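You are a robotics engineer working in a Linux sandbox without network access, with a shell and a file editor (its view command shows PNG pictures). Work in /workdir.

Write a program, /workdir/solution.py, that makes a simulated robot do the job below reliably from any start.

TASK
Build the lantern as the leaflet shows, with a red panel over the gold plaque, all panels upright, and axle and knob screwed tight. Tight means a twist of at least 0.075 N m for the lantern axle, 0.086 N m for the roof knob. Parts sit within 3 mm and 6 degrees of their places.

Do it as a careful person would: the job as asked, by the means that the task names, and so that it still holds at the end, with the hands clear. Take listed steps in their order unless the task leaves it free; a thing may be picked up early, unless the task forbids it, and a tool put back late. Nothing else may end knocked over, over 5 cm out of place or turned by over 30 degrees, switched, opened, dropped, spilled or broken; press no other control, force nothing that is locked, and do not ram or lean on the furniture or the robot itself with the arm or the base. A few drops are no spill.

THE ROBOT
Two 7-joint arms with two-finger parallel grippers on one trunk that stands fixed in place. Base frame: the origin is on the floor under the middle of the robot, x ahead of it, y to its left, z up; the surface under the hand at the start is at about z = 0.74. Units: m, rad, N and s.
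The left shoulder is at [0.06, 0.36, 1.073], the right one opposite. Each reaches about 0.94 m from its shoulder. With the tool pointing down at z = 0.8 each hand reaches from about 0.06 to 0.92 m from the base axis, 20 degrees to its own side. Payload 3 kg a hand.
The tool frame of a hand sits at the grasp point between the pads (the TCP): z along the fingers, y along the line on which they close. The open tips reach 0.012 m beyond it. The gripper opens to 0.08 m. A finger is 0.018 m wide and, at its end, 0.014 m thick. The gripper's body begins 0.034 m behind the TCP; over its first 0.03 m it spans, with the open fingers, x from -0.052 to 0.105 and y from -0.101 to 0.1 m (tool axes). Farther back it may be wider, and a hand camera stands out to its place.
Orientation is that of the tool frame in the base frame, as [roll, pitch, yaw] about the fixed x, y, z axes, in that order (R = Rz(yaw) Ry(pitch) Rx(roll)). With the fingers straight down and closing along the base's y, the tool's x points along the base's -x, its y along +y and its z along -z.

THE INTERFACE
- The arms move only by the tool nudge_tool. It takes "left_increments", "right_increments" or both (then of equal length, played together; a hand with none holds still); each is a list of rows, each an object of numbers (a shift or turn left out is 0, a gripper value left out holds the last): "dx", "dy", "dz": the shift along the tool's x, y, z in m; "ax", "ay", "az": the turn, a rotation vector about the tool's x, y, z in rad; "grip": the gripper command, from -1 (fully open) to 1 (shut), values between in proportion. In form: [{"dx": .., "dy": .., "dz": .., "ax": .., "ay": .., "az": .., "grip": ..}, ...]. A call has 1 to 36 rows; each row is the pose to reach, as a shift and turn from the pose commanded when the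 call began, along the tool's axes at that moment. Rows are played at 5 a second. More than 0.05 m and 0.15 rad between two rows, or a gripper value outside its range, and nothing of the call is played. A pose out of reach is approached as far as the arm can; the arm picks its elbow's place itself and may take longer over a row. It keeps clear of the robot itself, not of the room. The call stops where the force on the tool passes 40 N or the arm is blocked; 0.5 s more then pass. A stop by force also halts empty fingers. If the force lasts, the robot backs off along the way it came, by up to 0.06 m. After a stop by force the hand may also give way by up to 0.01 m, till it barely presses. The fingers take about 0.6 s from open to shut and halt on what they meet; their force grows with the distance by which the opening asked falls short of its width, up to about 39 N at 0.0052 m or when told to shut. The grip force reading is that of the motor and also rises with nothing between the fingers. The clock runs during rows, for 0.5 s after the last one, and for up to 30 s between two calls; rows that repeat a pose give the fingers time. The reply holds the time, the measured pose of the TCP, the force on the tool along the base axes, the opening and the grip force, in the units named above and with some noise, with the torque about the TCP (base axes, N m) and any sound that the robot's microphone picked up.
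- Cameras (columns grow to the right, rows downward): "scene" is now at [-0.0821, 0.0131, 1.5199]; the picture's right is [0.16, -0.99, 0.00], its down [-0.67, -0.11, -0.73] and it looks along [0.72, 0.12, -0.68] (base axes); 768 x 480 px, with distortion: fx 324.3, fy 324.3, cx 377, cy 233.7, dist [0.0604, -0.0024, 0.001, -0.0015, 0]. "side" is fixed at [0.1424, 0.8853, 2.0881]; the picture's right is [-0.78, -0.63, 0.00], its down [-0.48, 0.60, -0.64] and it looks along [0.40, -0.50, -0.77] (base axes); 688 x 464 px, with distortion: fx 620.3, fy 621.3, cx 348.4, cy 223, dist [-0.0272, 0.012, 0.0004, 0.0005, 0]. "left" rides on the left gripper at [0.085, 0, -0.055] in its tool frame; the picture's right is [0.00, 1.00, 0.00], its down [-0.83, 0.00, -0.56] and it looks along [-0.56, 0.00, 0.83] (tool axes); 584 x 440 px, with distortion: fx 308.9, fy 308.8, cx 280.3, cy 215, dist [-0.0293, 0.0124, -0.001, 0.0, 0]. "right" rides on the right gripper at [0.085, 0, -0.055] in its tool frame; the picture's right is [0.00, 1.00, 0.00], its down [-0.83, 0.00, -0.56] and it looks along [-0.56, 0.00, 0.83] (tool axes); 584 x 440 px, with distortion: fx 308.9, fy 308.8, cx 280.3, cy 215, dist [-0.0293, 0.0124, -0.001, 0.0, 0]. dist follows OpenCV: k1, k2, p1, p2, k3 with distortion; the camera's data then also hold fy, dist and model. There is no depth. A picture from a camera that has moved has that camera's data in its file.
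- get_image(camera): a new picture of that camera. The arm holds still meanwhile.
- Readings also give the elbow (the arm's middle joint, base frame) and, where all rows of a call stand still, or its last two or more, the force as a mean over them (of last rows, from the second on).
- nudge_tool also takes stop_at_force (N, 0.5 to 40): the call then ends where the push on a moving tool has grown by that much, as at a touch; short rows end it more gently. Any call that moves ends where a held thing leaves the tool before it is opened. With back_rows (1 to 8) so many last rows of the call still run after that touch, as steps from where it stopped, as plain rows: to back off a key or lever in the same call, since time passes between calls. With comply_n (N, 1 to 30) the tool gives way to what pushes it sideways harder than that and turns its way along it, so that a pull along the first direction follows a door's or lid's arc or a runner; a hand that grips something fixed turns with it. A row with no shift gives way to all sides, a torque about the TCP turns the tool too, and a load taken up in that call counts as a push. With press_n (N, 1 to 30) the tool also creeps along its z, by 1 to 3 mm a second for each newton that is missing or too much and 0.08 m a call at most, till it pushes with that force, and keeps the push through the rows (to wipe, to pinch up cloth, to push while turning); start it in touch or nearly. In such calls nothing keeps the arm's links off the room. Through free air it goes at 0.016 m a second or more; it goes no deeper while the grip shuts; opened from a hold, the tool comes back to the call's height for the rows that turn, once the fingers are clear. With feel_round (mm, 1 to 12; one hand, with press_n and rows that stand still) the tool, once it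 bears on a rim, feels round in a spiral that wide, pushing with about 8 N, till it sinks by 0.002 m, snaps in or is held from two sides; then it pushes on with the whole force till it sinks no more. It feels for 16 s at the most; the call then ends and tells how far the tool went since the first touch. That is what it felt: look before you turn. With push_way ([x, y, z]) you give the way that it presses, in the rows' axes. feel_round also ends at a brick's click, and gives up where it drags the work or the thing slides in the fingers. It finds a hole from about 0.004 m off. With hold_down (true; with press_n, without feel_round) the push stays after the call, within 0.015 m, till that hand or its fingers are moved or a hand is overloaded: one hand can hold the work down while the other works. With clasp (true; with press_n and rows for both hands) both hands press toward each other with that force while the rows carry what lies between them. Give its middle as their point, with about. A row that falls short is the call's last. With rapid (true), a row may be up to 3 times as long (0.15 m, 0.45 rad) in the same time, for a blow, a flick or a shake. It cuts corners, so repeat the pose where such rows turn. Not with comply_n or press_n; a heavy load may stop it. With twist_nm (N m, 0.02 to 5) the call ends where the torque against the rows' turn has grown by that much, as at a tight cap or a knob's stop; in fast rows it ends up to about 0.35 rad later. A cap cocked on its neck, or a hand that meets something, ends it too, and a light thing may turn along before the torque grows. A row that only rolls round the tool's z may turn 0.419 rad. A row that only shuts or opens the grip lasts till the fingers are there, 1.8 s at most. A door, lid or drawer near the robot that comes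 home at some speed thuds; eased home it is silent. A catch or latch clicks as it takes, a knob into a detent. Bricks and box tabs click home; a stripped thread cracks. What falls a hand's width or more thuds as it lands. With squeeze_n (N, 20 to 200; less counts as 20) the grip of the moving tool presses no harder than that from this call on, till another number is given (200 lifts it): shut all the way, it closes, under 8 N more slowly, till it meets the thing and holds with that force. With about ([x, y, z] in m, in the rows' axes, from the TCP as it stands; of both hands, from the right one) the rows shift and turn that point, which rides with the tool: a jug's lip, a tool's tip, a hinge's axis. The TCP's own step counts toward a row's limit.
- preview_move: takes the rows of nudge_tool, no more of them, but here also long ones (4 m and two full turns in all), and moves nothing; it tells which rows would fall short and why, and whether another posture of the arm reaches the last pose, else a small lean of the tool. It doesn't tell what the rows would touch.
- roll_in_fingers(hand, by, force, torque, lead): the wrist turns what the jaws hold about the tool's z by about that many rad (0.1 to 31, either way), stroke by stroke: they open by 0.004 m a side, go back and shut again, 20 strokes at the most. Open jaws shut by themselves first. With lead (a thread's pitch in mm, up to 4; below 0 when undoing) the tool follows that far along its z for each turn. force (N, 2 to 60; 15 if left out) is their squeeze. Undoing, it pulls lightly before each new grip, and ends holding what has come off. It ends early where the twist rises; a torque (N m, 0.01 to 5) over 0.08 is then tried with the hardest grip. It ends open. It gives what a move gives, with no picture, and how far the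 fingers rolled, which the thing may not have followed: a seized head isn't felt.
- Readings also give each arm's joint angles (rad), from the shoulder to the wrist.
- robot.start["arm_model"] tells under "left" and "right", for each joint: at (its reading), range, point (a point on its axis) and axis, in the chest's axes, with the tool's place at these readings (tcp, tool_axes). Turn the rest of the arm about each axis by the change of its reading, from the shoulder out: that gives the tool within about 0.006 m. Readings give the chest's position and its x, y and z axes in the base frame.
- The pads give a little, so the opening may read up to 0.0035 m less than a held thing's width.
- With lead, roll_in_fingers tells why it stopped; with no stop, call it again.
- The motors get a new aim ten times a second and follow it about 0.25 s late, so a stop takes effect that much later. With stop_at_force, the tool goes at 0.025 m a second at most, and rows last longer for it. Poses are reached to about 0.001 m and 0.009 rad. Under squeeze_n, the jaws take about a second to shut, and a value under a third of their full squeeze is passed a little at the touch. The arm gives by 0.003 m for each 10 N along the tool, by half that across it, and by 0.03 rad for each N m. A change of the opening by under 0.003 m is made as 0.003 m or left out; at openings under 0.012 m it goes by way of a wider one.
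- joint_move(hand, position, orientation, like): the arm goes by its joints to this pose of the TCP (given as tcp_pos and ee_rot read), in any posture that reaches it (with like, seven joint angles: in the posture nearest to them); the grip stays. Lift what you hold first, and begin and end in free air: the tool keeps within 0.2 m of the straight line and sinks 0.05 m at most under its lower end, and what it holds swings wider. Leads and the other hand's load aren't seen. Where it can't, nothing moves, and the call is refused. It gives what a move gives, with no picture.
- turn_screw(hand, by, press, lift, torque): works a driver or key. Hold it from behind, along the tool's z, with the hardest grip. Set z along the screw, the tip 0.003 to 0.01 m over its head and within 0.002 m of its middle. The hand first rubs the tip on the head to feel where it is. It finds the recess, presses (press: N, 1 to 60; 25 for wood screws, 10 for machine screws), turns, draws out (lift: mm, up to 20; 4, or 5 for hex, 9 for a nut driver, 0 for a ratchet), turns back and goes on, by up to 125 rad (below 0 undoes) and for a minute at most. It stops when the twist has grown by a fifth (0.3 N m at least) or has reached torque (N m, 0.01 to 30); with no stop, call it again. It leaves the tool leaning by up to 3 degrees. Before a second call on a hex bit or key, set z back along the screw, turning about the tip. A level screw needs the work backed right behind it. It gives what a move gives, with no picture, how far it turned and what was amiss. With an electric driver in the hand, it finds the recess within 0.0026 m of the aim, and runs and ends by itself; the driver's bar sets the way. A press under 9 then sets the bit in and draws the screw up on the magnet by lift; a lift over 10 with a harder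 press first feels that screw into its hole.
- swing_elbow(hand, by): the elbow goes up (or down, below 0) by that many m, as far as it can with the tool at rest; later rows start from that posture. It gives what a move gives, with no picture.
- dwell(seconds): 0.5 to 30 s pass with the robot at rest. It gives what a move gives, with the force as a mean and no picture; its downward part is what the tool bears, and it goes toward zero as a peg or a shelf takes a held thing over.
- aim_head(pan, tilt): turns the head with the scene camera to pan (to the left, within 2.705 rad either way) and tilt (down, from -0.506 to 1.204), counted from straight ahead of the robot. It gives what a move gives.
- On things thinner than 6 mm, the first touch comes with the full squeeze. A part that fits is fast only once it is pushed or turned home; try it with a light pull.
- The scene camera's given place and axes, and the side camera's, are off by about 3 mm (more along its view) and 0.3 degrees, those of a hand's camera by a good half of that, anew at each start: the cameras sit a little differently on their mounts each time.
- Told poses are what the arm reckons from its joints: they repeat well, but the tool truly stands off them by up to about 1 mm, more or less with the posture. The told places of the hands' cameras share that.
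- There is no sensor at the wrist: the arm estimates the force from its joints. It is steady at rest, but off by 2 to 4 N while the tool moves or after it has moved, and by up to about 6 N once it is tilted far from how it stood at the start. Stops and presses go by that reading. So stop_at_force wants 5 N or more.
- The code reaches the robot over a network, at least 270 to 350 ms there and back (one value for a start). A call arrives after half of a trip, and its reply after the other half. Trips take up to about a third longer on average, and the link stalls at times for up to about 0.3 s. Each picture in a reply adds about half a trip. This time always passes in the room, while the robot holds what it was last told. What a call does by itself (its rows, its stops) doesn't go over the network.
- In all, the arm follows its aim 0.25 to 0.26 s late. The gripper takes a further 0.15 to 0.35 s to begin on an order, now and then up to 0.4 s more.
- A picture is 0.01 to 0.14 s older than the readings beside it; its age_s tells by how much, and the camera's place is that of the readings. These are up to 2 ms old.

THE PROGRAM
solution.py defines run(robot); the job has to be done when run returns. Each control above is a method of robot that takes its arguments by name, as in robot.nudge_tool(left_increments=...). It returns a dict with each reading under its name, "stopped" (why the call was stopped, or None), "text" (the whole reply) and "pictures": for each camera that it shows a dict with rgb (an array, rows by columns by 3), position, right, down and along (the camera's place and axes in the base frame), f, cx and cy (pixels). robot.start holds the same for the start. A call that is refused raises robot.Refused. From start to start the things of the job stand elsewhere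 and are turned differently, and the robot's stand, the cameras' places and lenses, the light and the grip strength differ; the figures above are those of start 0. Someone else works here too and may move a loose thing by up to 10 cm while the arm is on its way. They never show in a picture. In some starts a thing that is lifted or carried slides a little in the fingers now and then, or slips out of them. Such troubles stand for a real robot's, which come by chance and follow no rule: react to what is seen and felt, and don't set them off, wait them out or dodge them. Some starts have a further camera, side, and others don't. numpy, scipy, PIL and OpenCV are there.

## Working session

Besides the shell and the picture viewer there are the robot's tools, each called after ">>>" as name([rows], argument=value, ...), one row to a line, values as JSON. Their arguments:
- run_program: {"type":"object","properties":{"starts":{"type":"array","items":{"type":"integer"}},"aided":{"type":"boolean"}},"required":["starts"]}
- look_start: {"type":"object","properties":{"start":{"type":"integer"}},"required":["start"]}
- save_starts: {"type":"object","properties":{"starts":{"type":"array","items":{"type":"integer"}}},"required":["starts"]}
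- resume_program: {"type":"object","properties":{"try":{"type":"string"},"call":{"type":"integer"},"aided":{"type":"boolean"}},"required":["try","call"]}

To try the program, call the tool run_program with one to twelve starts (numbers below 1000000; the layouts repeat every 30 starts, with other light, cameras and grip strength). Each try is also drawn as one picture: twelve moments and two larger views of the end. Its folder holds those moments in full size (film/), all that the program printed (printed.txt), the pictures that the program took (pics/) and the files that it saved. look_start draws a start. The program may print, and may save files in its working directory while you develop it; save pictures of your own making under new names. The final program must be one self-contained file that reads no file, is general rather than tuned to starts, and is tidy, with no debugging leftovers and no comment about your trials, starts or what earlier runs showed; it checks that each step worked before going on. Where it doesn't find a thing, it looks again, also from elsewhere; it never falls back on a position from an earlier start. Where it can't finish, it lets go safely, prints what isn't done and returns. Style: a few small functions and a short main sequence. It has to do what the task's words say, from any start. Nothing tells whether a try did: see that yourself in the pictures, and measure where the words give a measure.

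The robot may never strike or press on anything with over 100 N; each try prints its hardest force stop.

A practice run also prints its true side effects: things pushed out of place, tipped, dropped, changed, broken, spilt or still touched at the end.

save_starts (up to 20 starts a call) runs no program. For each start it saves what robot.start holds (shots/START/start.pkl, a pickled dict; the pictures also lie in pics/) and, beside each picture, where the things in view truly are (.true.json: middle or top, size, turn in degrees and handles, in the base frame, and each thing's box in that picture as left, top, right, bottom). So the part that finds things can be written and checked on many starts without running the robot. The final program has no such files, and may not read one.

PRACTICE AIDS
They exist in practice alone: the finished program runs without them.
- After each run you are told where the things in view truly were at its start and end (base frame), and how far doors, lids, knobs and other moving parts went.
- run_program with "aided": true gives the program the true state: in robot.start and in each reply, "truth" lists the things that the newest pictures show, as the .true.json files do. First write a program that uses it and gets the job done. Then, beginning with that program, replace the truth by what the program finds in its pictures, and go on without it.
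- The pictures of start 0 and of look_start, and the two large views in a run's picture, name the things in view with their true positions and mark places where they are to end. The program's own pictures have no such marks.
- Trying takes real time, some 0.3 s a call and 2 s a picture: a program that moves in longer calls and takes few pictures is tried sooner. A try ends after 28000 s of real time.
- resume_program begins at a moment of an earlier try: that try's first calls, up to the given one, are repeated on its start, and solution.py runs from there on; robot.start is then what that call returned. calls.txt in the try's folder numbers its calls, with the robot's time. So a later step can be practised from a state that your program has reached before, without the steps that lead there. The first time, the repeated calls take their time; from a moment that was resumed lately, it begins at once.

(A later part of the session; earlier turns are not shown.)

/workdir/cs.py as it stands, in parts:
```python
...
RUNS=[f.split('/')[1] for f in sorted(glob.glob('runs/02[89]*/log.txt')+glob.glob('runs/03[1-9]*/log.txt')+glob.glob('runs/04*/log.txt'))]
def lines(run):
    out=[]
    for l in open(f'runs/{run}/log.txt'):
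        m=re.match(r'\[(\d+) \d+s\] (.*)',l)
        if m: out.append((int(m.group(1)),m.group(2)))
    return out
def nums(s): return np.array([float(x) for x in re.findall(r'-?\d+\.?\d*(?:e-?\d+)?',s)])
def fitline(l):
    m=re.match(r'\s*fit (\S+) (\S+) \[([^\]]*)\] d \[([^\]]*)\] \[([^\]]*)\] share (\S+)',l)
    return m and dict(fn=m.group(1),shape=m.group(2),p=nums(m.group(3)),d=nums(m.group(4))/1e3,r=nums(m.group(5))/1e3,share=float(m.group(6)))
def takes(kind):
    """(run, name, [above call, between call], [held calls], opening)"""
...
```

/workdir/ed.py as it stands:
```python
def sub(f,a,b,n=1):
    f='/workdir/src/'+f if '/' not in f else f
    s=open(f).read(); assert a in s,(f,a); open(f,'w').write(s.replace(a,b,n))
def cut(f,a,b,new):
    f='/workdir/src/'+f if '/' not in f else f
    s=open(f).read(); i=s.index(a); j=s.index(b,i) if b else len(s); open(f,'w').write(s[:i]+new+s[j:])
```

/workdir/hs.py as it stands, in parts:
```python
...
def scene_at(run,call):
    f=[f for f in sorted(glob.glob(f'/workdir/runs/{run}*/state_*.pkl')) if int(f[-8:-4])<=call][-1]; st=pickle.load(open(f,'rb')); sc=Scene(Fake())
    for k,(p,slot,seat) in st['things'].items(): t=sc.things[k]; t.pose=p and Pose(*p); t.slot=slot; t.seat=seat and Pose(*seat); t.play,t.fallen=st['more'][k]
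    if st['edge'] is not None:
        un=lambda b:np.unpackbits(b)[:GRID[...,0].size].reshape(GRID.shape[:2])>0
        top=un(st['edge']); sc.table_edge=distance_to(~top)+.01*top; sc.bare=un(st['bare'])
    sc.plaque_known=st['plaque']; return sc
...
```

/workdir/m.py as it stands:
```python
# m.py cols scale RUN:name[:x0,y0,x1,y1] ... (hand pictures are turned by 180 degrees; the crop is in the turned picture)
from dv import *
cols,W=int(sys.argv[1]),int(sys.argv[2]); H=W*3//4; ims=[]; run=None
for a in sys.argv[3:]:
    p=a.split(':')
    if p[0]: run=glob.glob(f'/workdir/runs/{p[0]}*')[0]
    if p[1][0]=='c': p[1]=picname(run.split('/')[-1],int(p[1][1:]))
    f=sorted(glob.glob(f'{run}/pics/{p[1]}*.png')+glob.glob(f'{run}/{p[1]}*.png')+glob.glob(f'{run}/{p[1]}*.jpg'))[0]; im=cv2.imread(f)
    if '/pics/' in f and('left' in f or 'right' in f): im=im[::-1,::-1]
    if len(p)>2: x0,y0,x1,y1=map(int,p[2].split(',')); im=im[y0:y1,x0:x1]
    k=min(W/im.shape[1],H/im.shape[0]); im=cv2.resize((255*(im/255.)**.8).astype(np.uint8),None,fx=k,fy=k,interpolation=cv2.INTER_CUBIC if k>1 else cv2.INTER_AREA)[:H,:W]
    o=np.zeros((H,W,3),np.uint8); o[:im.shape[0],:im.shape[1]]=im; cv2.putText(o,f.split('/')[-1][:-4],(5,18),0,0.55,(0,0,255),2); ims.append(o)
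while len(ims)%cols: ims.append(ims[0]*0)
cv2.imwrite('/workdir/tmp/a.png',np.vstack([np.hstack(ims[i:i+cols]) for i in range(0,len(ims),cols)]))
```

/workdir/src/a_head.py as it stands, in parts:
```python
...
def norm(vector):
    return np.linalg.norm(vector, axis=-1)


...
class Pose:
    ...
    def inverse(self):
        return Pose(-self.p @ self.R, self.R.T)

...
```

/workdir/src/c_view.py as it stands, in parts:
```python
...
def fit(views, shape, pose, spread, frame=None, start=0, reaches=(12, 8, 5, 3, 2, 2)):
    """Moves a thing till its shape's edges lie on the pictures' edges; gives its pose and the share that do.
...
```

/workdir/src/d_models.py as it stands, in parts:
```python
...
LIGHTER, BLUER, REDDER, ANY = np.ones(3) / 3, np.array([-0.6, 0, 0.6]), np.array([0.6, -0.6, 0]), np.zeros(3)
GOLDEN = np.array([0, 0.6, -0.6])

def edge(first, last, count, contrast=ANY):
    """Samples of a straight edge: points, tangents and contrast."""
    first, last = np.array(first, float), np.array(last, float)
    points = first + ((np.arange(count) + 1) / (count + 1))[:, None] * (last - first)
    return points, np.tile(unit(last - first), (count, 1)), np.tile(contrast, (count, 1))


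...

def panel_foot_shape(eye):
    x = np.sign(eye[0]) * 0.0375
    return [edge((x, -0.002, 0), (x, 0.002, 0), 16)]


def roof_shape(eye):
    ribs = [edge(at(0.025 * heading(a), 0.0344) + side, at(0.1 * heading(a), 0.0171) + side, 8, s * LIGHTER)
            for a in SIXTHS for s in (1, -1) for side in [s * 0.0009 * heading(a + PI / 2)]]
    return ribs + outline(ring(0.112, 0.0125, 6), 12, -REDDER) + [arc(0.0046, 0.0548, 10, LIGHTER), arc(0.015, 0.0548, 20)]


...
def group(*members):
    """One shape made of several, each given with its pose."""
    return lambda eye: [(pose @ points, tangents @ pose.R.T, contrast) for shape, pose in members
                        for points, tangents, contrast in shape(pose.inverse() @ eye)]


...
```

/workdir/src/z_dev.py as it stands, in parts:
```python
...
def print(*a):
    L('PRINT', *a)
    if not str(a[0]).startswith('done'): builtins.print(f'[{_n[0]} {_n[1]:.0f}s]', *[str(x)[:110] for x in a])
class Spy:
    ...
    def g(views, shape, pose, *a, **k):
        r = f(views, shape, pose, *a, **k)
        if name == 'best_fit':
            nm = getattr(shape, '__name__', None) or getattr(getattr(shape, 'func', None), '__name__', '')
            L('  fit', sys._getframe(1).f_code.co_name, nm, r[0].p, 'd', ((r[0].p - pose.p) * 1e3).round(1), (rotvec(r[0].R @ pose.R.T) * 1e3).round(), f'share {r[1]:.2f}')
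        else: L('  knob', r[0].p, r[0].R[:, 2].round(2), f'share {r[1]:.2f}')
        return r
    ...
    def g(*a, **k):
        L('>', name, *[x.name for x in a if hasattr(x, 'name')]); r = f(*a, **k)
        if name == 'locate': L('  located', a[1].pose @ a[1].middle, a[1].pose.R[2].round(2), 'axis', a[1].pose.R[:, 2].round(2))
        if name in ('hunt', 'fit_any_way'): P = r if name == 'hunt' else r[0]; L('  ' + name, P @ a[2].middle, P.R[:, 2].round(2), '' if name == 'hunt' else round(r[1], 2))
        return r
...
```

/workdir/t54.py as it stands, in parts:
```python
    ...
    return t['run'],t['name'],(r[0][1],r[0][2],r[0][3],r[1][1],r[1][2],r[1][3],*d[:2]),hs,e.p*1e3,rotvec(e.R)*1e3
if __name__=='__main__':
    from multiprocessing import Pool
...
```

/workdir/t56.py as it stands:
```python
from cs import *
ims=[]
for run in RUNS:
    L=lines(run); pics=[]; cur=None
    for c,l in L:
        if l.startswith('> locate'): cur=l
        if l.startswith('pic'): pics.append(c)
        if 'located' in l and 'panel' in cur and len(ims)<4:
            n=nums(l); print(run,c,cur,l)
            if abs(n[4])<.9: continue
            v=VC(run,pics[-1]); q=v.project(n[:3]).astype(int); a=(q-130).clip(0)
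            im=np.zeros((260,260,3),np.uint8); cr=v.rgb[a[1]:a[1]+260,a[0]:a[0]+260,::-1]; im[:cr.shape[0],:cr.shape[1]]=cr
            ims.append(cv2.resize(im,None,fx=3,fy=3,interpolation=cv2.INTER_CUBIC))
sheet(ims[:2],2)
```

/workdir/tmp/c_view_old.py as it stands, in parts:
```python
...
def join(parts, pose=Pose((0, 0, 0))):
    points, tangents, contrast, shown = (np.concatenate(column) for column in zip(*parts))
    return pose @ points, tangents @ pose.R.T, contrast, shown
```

View /workdir/tmp/a.png

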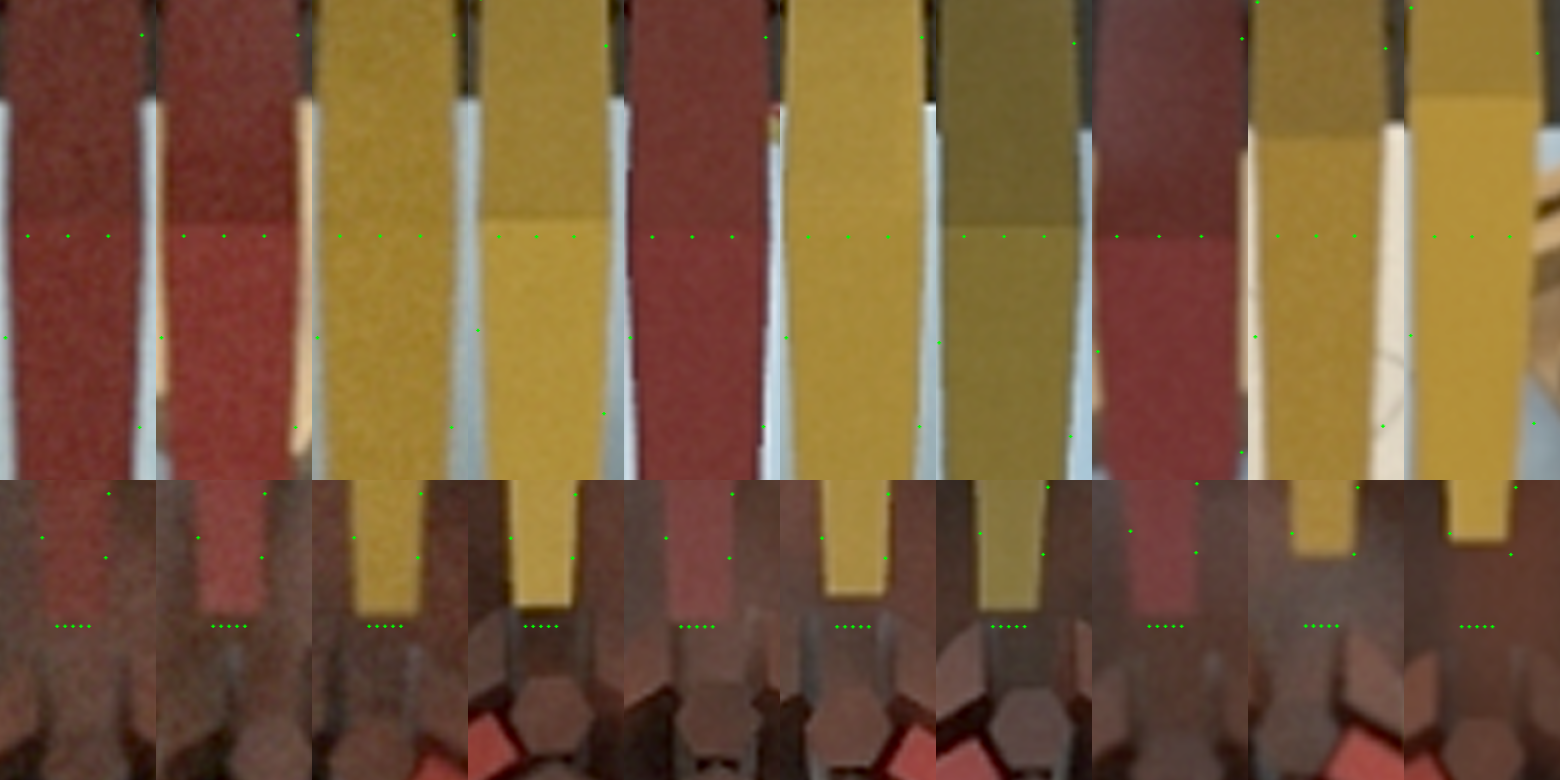

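```bash
cd /workdir && sed -i "s/^for run in RUNS:/for run in [f.split('\/')[1] for f in sorted(glob.glob('runs\/02[4-7]*\/log.txt'))]+RUNS:/; s/print(run,c,cur,l)//; s/n=nums(l); $/n=nums(l)/" t56.py && sed -i "s/if abs(n\[4\])<.9: continue/if abs(n[4])<.9 or (run,cur) in seen: continue\n            seen.append((run,cur)); print(run,c,l)/; s/^ims=\[\]/ims=[]; seen=[]/" t56.py && python t56.py
```

```text
027_start70 248   located [ 0.4702 -0.1189  0.7425] [0. 1. 0.] axis [-0.91  0.41  0.  ]
```

View /workdir/tmp/a.png

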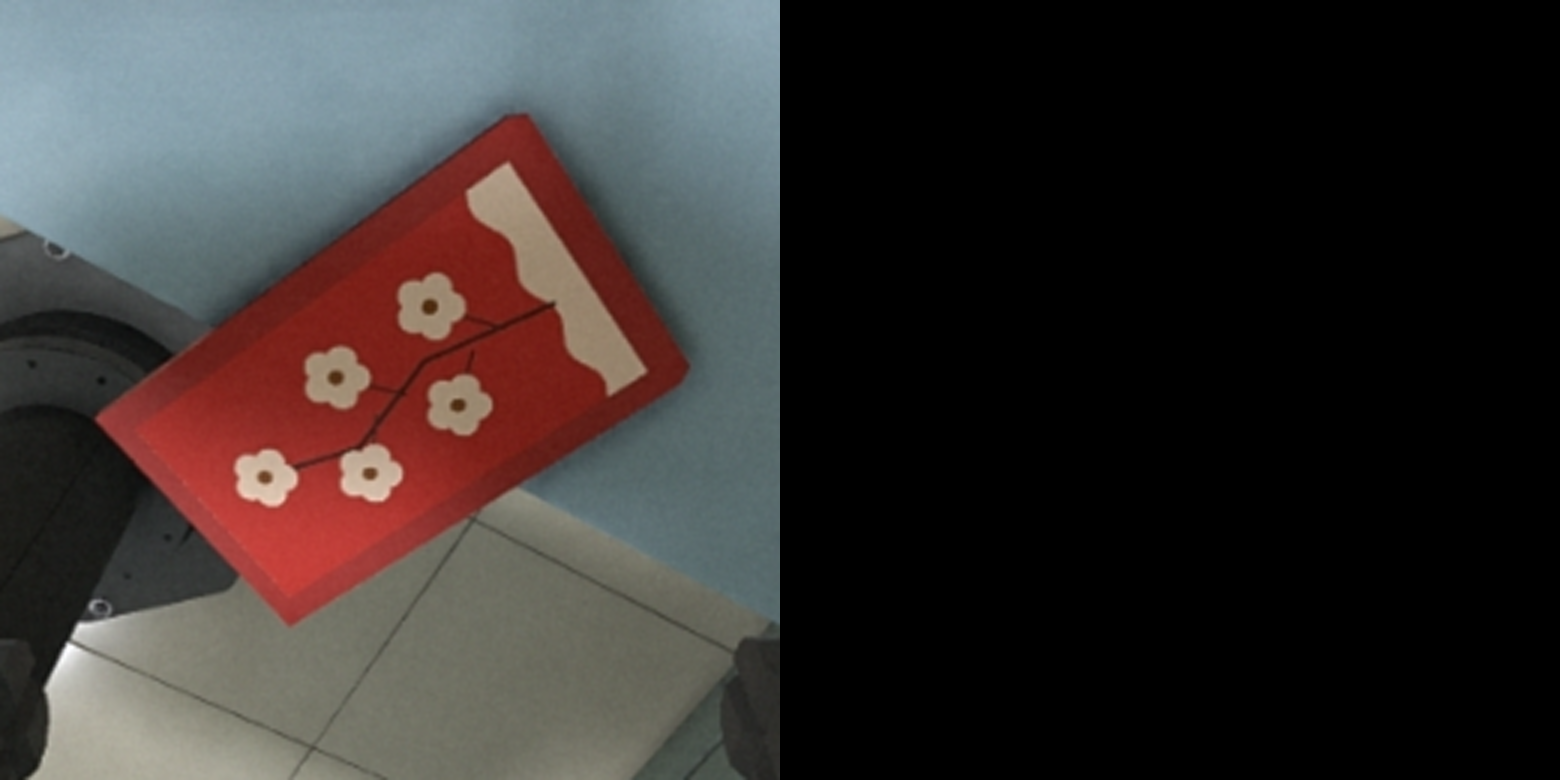

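```bash
cd /workdir && cat > t57.py <<'EOF'
from cs import *
WARMER=np.array([.9,0,-.5])
def mk(side,ntop,foot):
    def S(eye):
        x,y=np.sign(eye[0])*np.array([.0375,.0025]); k=np.sign(eye[0])
        out=[edge((-x*.8,y,.123),(x*.8,y,.123),20,side),edge((x*.8,-y,.123),(-x*.8,-y,.123),20,side),
             edge((x,y,.123),(x,y,.015),20,side),edge((x,-y,.015),(x,-y,.123),20,side),
             edge((-x,-y,.123),(-x,y,.123),10,side),edge((x,-y,.123),(x,y,.123),ntop)]
        if foot: out.append(edge((x,y*.8,.004),(x,-y*.8,.004),16,WARMER))
        return out
    return S
def one(t):
    sc=scene_at(t['run'],t['call']); part=sc.things[t['name']]
    if part.fallen or len(t['see'])<2: return None
    hs=[]
    for c,f in t['held'][:3]:
        v=VC(t['run'],c); g=part.grips[0]; P=v.tool@g.inverse(); row=[c]
        for side in (WARMER,ANY):
            HS=mk(side,10,True); dice=np.random.default_rng(0)
            T=[fit([v],HS,P,(.002,.0004,.002,.004,.03,.02),v.tool,dice.normal(0,1.3,6)*(i>0)) for i in range(30)]; s0=T[0][1]; T.sort(key=lambda x:-x[1])
            sec=[s for Q,s in T if norm(Q.p-T[0][0].p)>.0015]; Q=v.tool.inverse()@T[0][0]
            row+=[*((Q@g.p)*1e3)[[0,2]],Q.p[0]*1e3,s0,T[0][1],sec[0] if sec else 0]
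        hs.append(tuple(row))
    return t['run'],t['name'],hs
if __name__=='__main__':
    from multiprocessing import Pool
    R=[r for r in Pool(2).map(one,list(takes('panel'))) if r]
    for r in R:
        for h in r[2]: print(r[0][9:],r[1][:1]+r[1][-1],'%d W top %.1f z %.1f foot %.1f %.2f %.2f/%.2f   A top %.1f z %.1f foot %.1f %.2f %.2f/%.2f'%h)
EOF
time python t57.py
```

```text
76 r1 202 W top -1.6 z -0.0 foot 2.1 0.67 0.71/0.00   A top 0.7 z 0.1 foot 1.4 0.71 0.72/0.00
76 r2 219 W top 0.1 z 0.4 foot 1.1 0.67 0.67/0.63   A top -0.2 z 0.8 foot 1.1 0.90 0.90/0.79
76 r3 234 W top -0.5 z 0.1 foot -0.2 0.60 0.60/0.55   A top -0.7 z 0.4 foot -0.2 0.85 0.85/0.83
76 y1 250 W top 0.2 z 0.2 foot 1.0 0.74 0.75/0.48   A top 0.1 z 0.4 foot 1.0 0.97 0.98/0.63
76 y2 267 W top -1.2 z -0.2 foot 0.0 0.89 0.89/0.00   A top -1.2 z -0.2 foot 0.0 0.90 0.90/0.00
76 y3 284 W top -0.2 z 0.2 foot -0.2 0.81 0.81/0.00   A top -0.1 z 0.1 foot -0.2 0.91 0.91/0.59
79 r1 374 W top -0.4 z 0.4 foot 0.1 0.71 0.72/0.63   A top -0.4 z 0.3 foot 0.1 0.80 0.81/0.77
79 r2 391 W top 0.9 z 1.2 foot 0.0 0.87 0.87/0.00   A top 0.9 z 1.2 foot 0.0 0.90 0.90/0.00
79 r3 406 W top -0.8 z -0.3 foot -1.0 0.80 0.81/0.71   A top -0.7 z -0.4 foot -1.0 0.91 0.91/0.52
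79 y1 423 W top -1.0 z -0.1 foot -0.8 0.86 0.87/0.57   A top -1.0 z -0.1 foot -0.8 0.96 0.97/0.65
79 y2 439 W top 0.2 z -0.6 foot -1.9 0.90 0.90/0.65   A top 0.3 z -0.7 foot -1.9 0.98 0.99/0.66
90 r1 243 W top -0.4 z -0.2 foot -1.0 0.57 0.62/0.45   A top -0.2 z -0.4 foot -1.0 0.74 0.82/0.47
90 r2 260 W top -1.9 z -2.1 foot 0.4 0.61 0.65/0.61   A top -0.0 z -0.2 foot -0.5 0.82 0.82/0.00
90 r3 276 W top -1.7 z -1.9 foot 1.9 0.61 0.66/0.61   A top 0.4 z 0.4 foot 0.8 0.93 0.93/0.90
90 y1 294 W top -0.1 z -0.6 foot -0.4 0.66 0.66/0.63   A top -0.0 z -0.7 foot -0.4 0.90 0.90/0.63
90 y2 309 W top -0.2 z -0.7 foot 0.0 0.81 0.82/0.00   A top -0.2 z -0.8 foot 0.0 0.93 0.94/0.00
90 y3 327 W top 0.0 z -0.2 foot -0.2 0.72 0.74/0.61   A top 0.1 z -0.2 foot -0.2 0.88 0.88/0.61
106 r1 196 W top 0.1 z 0.1 foot 0.1 0.87 0.87/0.00   A top 0.2 z -0.1 foot 0.1 0.94 0.94/0.00
106 r1 198 W top 0.0 z 0.1 foot 0.0 0.88 0.88/0.63   A top 0.2 z -0.0 foot 0.1 0.96 0.96/0.70
106 r2 213 W top 0.3 z 0.0 foot 0.4 0.63 0.64/0.58   A top 0.3 z -0.1 foot 0.4 0.81 0.81/0.69
106 r3 231 W top 0.1 z -0.4 foot 0.1 0.82 0.83/0.76   A top 0.2 z -0.5 foot 0.1 0.90 0.91/0.66
106 y1 248 W top -0.1 z -0.4 foot -0.3 0.98 0.98/0.00   A top -0.1 z -0.4 foot -0.3 0.98 0.99/0.00
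106 y2 266 W top -0.4 z -0.7 foot -0.8 0.99 0.99/0.64   A top -0.4 z -0.7 foot -0.8 0.99 0.99/0.68
106 y3 284 W top 0.2 z -0.1 foot -0.1 0.96 0.96/0.00   A top 0.2 z -0.1 foot -0.1 0.99 0.99/0.00
109 r1 225 W top 0.5 z -0.3 foot 0.9 0.73 0.75/0.66   A top 0.6 z -0.3 foot 1.0 0.86 0.87/0.00
109 r2 241 W top 0.2 z -0.1 foot 0.1 0.86 0.86/0.00   A top 0.2 z -0.1 foot 0.1 0.90 0.90/0.00
109 r3 256 W top 0.3 z -0.3 foot -0.2 0.90 0.90/0.67   A top 0.1 z -0.1 foot -0.2 0.94 0.94/0.72
109 y1 273 W top 0.4 z -1.0 foot 1.2 0.94 0.94/0.00   A top 0.4 z -1.0 foot 1.2 1.00 1.00/0.00
109 y2 291 W top 1.0 z -1.1 foot 0.9 0.92 0.95/0.67   A top 0.5 z -0.5 foot 0.8 0.90 0.97/0.58
109 y3 310 W top 0.5 z -0.7 foot 0.3 0.90 0.90/0.00   A top 0.5 z -0.7 foot 0.2 0.92 0.92/0.00
120 r1 198 W top -0.5 z 0.4 foot -1.1 0.70 0.70/0.00   A top -0.6 z 0.5 foot -1.2 0.78 0.79/0.59
120 r2 215 W top -0.2 z 0.6 foot -0.0 0.63 0.63/0.00   A top -0.0 z 0.4 foot 0.0 0.84 0.84/0.00
120 r3 232 W top -0.4 z -0.3 foot -0.9 0.66 0.68/0.00   A top -0.3 z -0.4 foot -0.9 0.94 0.96/0.58
120 r3 234 W top -0.5 z -0.2 foot -0.9 0.66 0.66/0.64   A top -0.3 z -0.4 foot -0.8 0.92 0.92/0.00
120 r3 236 W top -0.5 z -0.3 foot -1.0 0.67 0.67/0.66   A top -0.4 z -0.4 foot -0.9 0.94 0.94/0.00
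120 y1 258 W top -3.6 z -1.8 foot -4.9 0.65 0.73/0.41   A top -3.9 z -1.4 foot -5.0 0.90 0.96/0.68
150 r1 357 W top -0.5 z 0.9 foot -3.2 0.57 0.60/0.43   A top -0.6 z 0.9 foot -3.2 0.83 0.83/0.72
150 r1 359 W top -0.6 z 1.0 foot -3.0 0.59 0.61/0.52   A top -0.5 z 1.0 foot -3.0 0.82 0.82/0.74
150 r1 364 W top 0.9 z 1.8 foot -1.4 0.37 0.47/0.37   A top 0.6 z 1.4 foot -3.5 0.60 0.70/0.70
162 r1 580 W top 0.7 z 0.6 foot 0.5 0.87 0.87/0.64   A top 0.6 z 0.7 foot 0.5 0.92 0.92/0.66
162 r2 598 W top 0.5 z 0.8 foot 0.5 0.76 0.77/0.66   A top 0.6 z 0.6 foot 0.5 0.89 0.90/0.69
162 r3 613 W top -0.2 z -0.3 foot -0.2 0.79 0.80/0.57   A top -0.2 z -0.3 foot -0.2 0.91 0.93/0.91
162 y1 633 W top 0.1 z -0.4 foot 0.6 0.92 0.92/0.00   A top 0.1 z -0.4 foot 0.6 0.98 0.98/0.98
162 y2 651 W top -0.9 z -0.7 foot -1.5 0.96 0.96/0.67   A top -1.1 z -0.5 foot -1.6 0.99 0.99/0.71
162 y3 669 W top -0.9 z 0.0 foot -0.9 0.92 0.92/0.66   A top -0.7 z -0.1 foot -0.7 0.97 0.98/0.74
183 r1 196 W top 0.1 z 0.1 foot 0.1 0.65 0.65/0.00   A top 0.2 z -0.1 foot 0.1 0.78 0.78/0.00
183 r2 212 W top -0.2 z 0.4 foot -0.2 0.63 0.65/0.47   A top 0.1 z 0.2 foot -0.2 0.79 0.79/0.62
183 r3 228 W top -0.1 z 0.3 foot 0.3 0.78 0.78/0.72   A top -0.1 z 0.2 foot 0.3 0.83 0.83/0.00
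183 y2 281 W top -0.1 z -0.6 foot -0.3 0.90 0.91/0.54   A top -0.0 z -0.7 foot -0.3 0.97 0.97/0.64
189 r1 253 W top 0.1 z -0.4 foot -0.0 0.81 0.81/0.70   A top 0.1 z -0.4 foot -0.0 0.90 0.90/0.75
189 r2 270 W top 0.1 z 0.3 foot -0.2 0.69 0.69/0.00   A top 1.4 z -1.4 foot 0.1 0.82 0.85/0.82
189 r3 287 W top 0.2 z 0.1 foot -0.4 0.84 0.84/0.00   A top 0.3 z 0.0 foot -0.4 0.88 0.88/0.00
189 y1 305 W top 0.2 z -0.3 foot -0.1 0.95 0.95/0.65   A top 0.1 z -0.2 foot -0.1 0.96 0.96/0.68
189 y2 322 W top -4.4 z -3.2 foot -5.8 0.73 0.79/0.76   A top -4.5 z -3.1 foot -5.9 0.86 0.91/0.88
189 y2 329 W top 6.8 z 3.2 foot 14.6 0.25 0.37/0.31   A top 7.2 z 2.6 foot 14.7 0.31 0.42/0.38
189 y3 346 W top 0.7 z -0.1 foot 0.5 0.90 0.90/0.00   A top 1.6 z -1.3 foot 0.8 0.93 0.93/0.00
194 r1 259 W top 0.1 z -0.2 foot 0.6 0.74 0.75/0.61   A top 0.2 z -0.2 foot 0.6 0.81 0.81/0.65
194 r2 275 W top 0.4 z -0.0 foot 1.0 0.74 0.74/0.00   A top 0.5 z -0.1 foot 1.0 0.92 0.92/0.00
194 r3 293 W top 0.5 z -0.0 foot 0.5 0.73 0.73/0.60   A top 0.6 z -0.2 foot 0.5 0.98 0.98/0.73
194 y1 311 W top -0.1 z 0.1 foot -0.5 0.79 0.80/0.55   A top -0.1 z 0.1 foot -0.5 1.00 1.00/0.68
194 y2 326 W top -0.6 z -0.7 foot -0.5 0.98 0.98/0.00   A top -0.6 z -0.6 foot -0.5 0.99 0.99/0.00
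194 y3 345 W top -0.2 z -0.6 foot -1.7 0.87 0.87/0.63   A top -0.2 z -0.6 foot -1.7 0.91 0.91/0.67
real	0m17.383s
user	0m33.223s
sys	0m0.558s
```

```bash
cd /workdir && python - <<'EOF'
from ed import *
cut('d_models.py','def panel_foot_shape(','def roof_shape','''def panel_foot_shape(eye):
    x = np.sign(eye[0]) * 0.0375
    return [edge((x, x / 19, 0.004), (x, -x / 19, 0.004), 16, WARMER)]


''')
sub('d_models.py','GOLDEN = np.array([0, 0.6, -0.6])','GOLDEN, WARMER = np.array([0, 0.6, -0.6]), np.array([0.9, 0, -0.5])')
EOF
W=200 ./l 033_start189 320 340 | cut -c1-220; python m.py 3 520 033_start189:c322 033_start189:c329 032_start150:c364
```

```text
[320 872s] nudge r 1 {squeeze_n: 200} [.706 -.4172 .8604] F [-.4 -.7 .2] o .005 25.7 q [.6 .8 -.7 1.7 .6 1 1.1]
[321 879s] nudge r 32 [.5326 -.1451 1.0232] F [.5 -1.2 -.4] o .005 26.3 q [1.2 0 -.7 2.2 0 .9 .9]
[322 879s] fit see_held panel [.5321 -.1441 .911] d [.2 -.2 .6] [0 0 8] share .56
[322 879s] fit see_held panel [.5304 -.1437 .9156] d [-1.5 .3 5.2] [6 17 -4] share .49
[322 879s] fit see_lantern <lambda> [.5656 -.0792 .74] d [-2.1 .2 0] [0 0 4] share .39
[323 881s] nudge r 1 [.5305 -.1449 1.0055] F [.3 -.4 .3] o .005 26.4 q [1.1 0 -.7 2.3 0 .9 .9]
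[324 883s] nudge r 25 {sf: 8} [.5313 -.1442 .9979] F [.1 -.6 -.4] o .005 25.7 q [1.1 0 -.7 2.3 0 .9 .9] TOUCH5
[325 885s] nudge r 23 {sf: 8} [.5314 -.1444 .9906] F [-.8 -.4 1.2] o .005 25.7 q [1.1 0 -.7 2.3 0 .8 .9] TOUCH5
[326 887s] nudge r 20 {sf: 8} [.5305 -.1444 .9799] F [-.4 .6 -.9] o .005 25.7 q [1.1 0 -.7 2.3 0 .8 .9] TOUCH5
[327 888s] nudge r 17 {sf: 8} [.5311 -.1451 .9788] F [.7 -.3 .2] o .005 26.1 q [1.1 0 -.7 2.3 0 .8 .9] TOUCH3
[328 890s] nudge r 5 [.5309 -.1455 1.0212] F [-.8 -1.1 -1.0] o .005 26.1 q [1.1 0 -.7 2.2 0 .9 1]
[329 890s] fit see_held panel [.5309 -.1453 .9099] d [0 0 .7] [0 0 -13] share .35
[329 890s] fit see_held panel [.5312 -.1454 .9127] d [.3 -.2 3.5] [1 3 -12] share .38
[329 890s] fit see_lantern <lambda> [.5656 -.0794 .74] d [-.1 -.2 0] [0 0 -1] share .38
[330 892s] nudge r 1 [.5309 -.1442 1.0043] F [-.1 -.9 1.2] o .005 26.3 q [1.1 0 -.7 2.3 0 .9 .9]
[331 894s] nudge r 25 {sf: 8} [.5318 -.1435 .9906] F [-.5 -.6 2.0] o .005 26.2 q [1.1 0 -.7 2.3 0 .9 .9] TOUCH7
[332 900s] nudge r 21 {sf: 8} [.5308 -.1432 .9212] F [-.7 .3 5.0] o .005 26.1 q [1.1 .2 -.6 2.3 .1 .7 .8]
[333 901s] nudge r 1 [.5304 -.1436 .9203] F [-.6 -.4 1.6] o .021 .1 q [1.1 .2 -.6 2.3 .2 .7 .8]
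[334 902s] nudge r 2 [.531 -.1441 .9905] F [.5 -.5 -1.0] o .021 .1 q [1.1 0 -.6 2.3 0 .8 .9]
[335 904s] nudge r 5 [.5303 -.144 .974] F [.0 -.7 -.1] o .0499 .1 q [1.1 .1 -.6 2.3 0 .8 .9]
[337 908s] nudge r 14 [.5307 -.1451 .9746] F [-.6 .0 -.4] o .0499 .0 q [1 0 -.6 2.3 0 .8 -.7]
[338 908s] fit height_over_seat panel_top [.5305 -.1446 .7663] d [-.1 -.1 3.3] [0 0 -5] share .68
[338 908s] fit height_over_seat panel_top [.5304 -.1447 .767] d [-.2 -.3 -4] [0 0 -11] share .57
[338 908s] fit height_over_seat panel_top [.5303 -.1449 .7754] d [-.3 -.5 -3.6] [0 0 -22] share .50
[338 908s] fit height_over_seat panel_top [.5302 -.1452 .79] d [-.4 -.7 2] [0 0 -8] share .33
[338 908s] fit height_over_seat panel_top [.5292 -.147 .7991] d [-1.4 -2.6 2.1] [1 -1 -5] share .36
[338 908s] PRINT done: yellow panel on side 4
[338 908s] plan yellow panel 3 right [0 0 .113] .005 twists 1.74 1.15 stretch .607 .560 cost .4 2.4 lean .00 [.6395 -.0772 .8095] .0s
[338 908s] > take yellow panel 3 right
[339 912s] nudge r 12 [.7523 -.4211 .917] F [.0 -.3 1.4] o .023 .0 q [.4 .7 -.6 1.6 .5 1 -2]
[340 912s] fit st panel [.7497 -.4234 .7479] d [-2.5 -1.4 -.1] [-1 14 -43] share .52
[340 912s] fit st panel [.7497 -.4235 .7479] d [-2.6 -1.5 -.1] [-1 15 -42] share .52
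```

View /workdir/tmp/a.png

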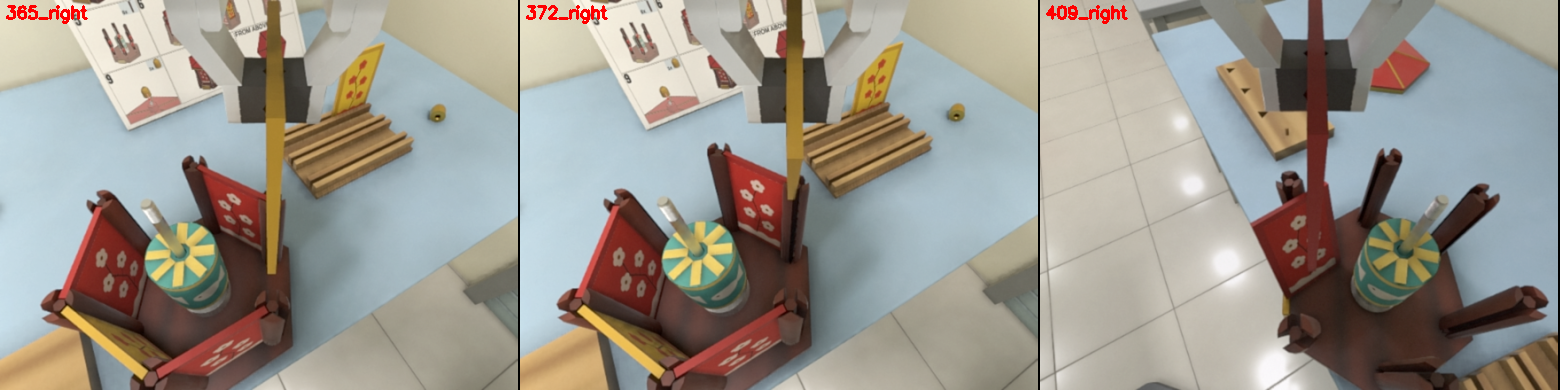

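```bash
cd /workdir && cat > t58.py <<'EOF'
from cs import *
import sys
kind=sys.argv[1]
for run in RUNS:
    name=None; out=[]
    for c,l in lines(run):
        if l.startswith('> take'): name=' '.join(l.split()[2:-1])
        if name and kind in name:
            f=fitline(l)
            if f and f['fn']=='see_lantern': out.append(f'\n   {c} {name}:')
            m=re.match(r"nudge . (\d+) \{'(stop_at_force': 8|press_n).*?\} \[([^\]]*)\] F \[([^\]]*)\](.*)",l)
            if m: out.append('%s%.0f%s'%('F' if 'press' in m.group(2) else '',(nums(m.group(3))[2]-.74)*1e3,'!' if 'changed by' in m.group(5) else ''))
    s=' '.join(out); s=[x for x in s.split('\n') if '!' in x or 'F' in x]; print(run,len([o for o in out if '\n' in o]),'lineups','\n'.join(['']+s))
EOF
python t58.py panel
```

```text
028_start102 0 lineups 
028_start76 6 lineups 
028_start79 5 lineups 
028_start90 7 lineups 
029_start106 8 lineups 
029_start109 7 lineups 
029_start120 6 lineups 
   236 red panel 3: 261! 261! F201 180 
   258 yellow panel 1: 258! 256! F194 177
029_start132 0 lineups 
031_start107 0 lineups 
031_start117 0 lineups 
031_start91 0 lineups 
031_start98 0 lineups 
032_start139 0 lineups 
032_start150 3 lineups 
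   359 red panel 1: 258! 255! 
032_start152 0 lineups 
032_start162 7 lineups 
033_start183 4 lineups 
033_start185 0 lineups 
033_start189 9 lineups 
   322 yellow panel 2: 258! 251! 240! 239! 
   329 yellow panel 2: 251! 181 
033_start194 7 lineups 
```

```bash
cd /workdir && W=200 ./l 029_start120 226 243 | cut -c1-200; python m.py 3 520 029_start120:c215 029_start120:c232 029_start120:c236
```

```text
[226 610s] nudge r 9 [.7663 -.1621 .917] F [-.6 -.2 -.3] o .0229 .1 q [.2 .7 0 1.4 0 1 -1.1]
[227 610s] fit st panel [.7711 -.156 .7479] d [3.4 5.8 -.1] [6 35 -4] share .72
[227 610s] fit st panel [.7711 -.1559 .7478] d [3.4 5.9 -.2] [7 35 -4] share .73
[228 614s] nudge r 2 {sf: 10} [.7739 -.1564 .8606] F [.0 -.3 -.1] o .0229 .1 q [.2 .9 0 1.3 0 1 -1.1]
[229 614s] fit st panel [.7708 -.1556 .7476] d [-.2 .4 -.3] [1 8 -3] share .61
[229 614s] fit st panel [.7707 -.1555 .7476] d [-.3 .5 -.3] [2 9 -2] share .60
[230 616s] nudge r 1 {squeeze_n: 200} [.7739 -.1563 .8607] F [.1 -.4 .0] o .0049 25.1 q [.2 .9 0 1.3 0 1 -1.1]
[231 623s] nudge r 28 [.7168 .0777 1.0259] F [.3 -.4 -.8] o .0049 25.1 q [.5 1.1 .2 .5 -.1 1.6 -1.5] right hand out of reach approached as far as the arm can: row 28 (row 28: the arm is stretched; sho
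[232 623s] fit see_held panel [.718 .0785 .9136] d [.2 0 0] [3 0 8] share .59
[232 623s] fit see_held panel [.7169 .0783 .9135] d [-.9 -.1 -.1] [3 4 36] share .60
[232 623s] fit see_lantern <lambda> [.6615 .0434 .74] d [2.7 -.3 0] [0 0 10] share .47
[233 625s] nudge r 1 [.7177 .0776 1.0249] F [.7 -.8 -.7] o .0049 24.6 q [.5 1.1 .2 .5 -.1 1.6 -1.5] right hand out of reach approached as far as the arm can: row 1 (row 1: the arm is stretched; short 
[234 625s] fit see_held panel [.7178 .0778 .9122] d [-1 -.6 .1] [-2 4 26] share .61
[234 625s] fit see_held panel [.7189 .0783 .9122] d [.1 -.1 .1] [0 -1 0] share .58
[234 625s] fit see_lantern <lambda> [.6614 .0434 .74] d [-.2 0 0] [0 0 -1] share .52
[235 627s] nudge r 1 [.7176 .0776 1.0248] F [.8 -.5 -1.0] o .0049 25.2 q [.5 1.1 .2 .5 -.1 1.6 -1.5] right hand out of reach approached as far as the arm can: row 1 (row 1: the arm is stretched; short
[236 627s] fit see_held panel [.718 .078 .9126] d [-.1 0 .3] [-1 -1 0] share .61
[236 627s] fit see_held panel [.7191 .0773 .913] d [1 -.7 .7] [-4 -3 -20] share .56
[236 627s] fit see_lantern <lambda> [.6616 .0437 .74] d [.1 .3 0] [0 0 0] share .49
[237 628s] nudge r 1 [.7177 .0776 1.0236] F [.9 -.6 -.7] o .0049 24.5 q [.5 1.1 .2 .5 -.1 1.6 -1.5] right hand out of reach approached as far as the arm can: row 1 (row 1: the arm is stretched; short 
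[238 630s] nudge r 1 [.72 .079 1.0146] F [.1 .3 .2] o .0049 24.7 q [.5 1.1 .1 .5 -.1 1.5 -1.5] right hand out of reach approached as far as the arm can: row 1 (row 1: the arm is stretched; short by .0
[239 631s] nudge r 1 [.7207 .0791 1.012] F [.1 .6 .0] o .0049 25.0 q [.5 1.1 .1 .5 -.1 1.6 -1.5] right hand out of reach approached as far as the arm can: row 1 (row 1: the arm is stretched; short by 
[240 632s] nudge r 1 [.7206 .0801 1.0091] F [-.1 -.4 .2] o .0049 24.9 q [.5 1.1 .1 .5 -.1 1.6 -1.5] right hand out of reach approached as far as the arm can: row 1 (row 1: the arm is stretched; short 
[241 634s] nudge r 26 {sf: 8} [.7201 .0801 1.001] F [-.5 -.8 .4] o .0049 24.9 q [.5 1 .1 .6 -.1 1.5 -1.5] TOUCH6
[242 635s] nudge r 23 {sf: 8} [.7203 .0798 1.0008] F [-.7 -.9 1.0] o .0049 24.8 q [.5 1 .1 .7 -.1 1.5 -1.5] TOUCH3
[243 659s] nudge r 1 {press_n: 10 feel_round: 4} [.7234 .0774 .9411] F [1.3 .0 .8] o .0049 25.4 q [.6 1.1 .1 .7 -.2 1.4 -1.4] right hand out of reach approached as far as the arm can: row 1 (row 1: th
```

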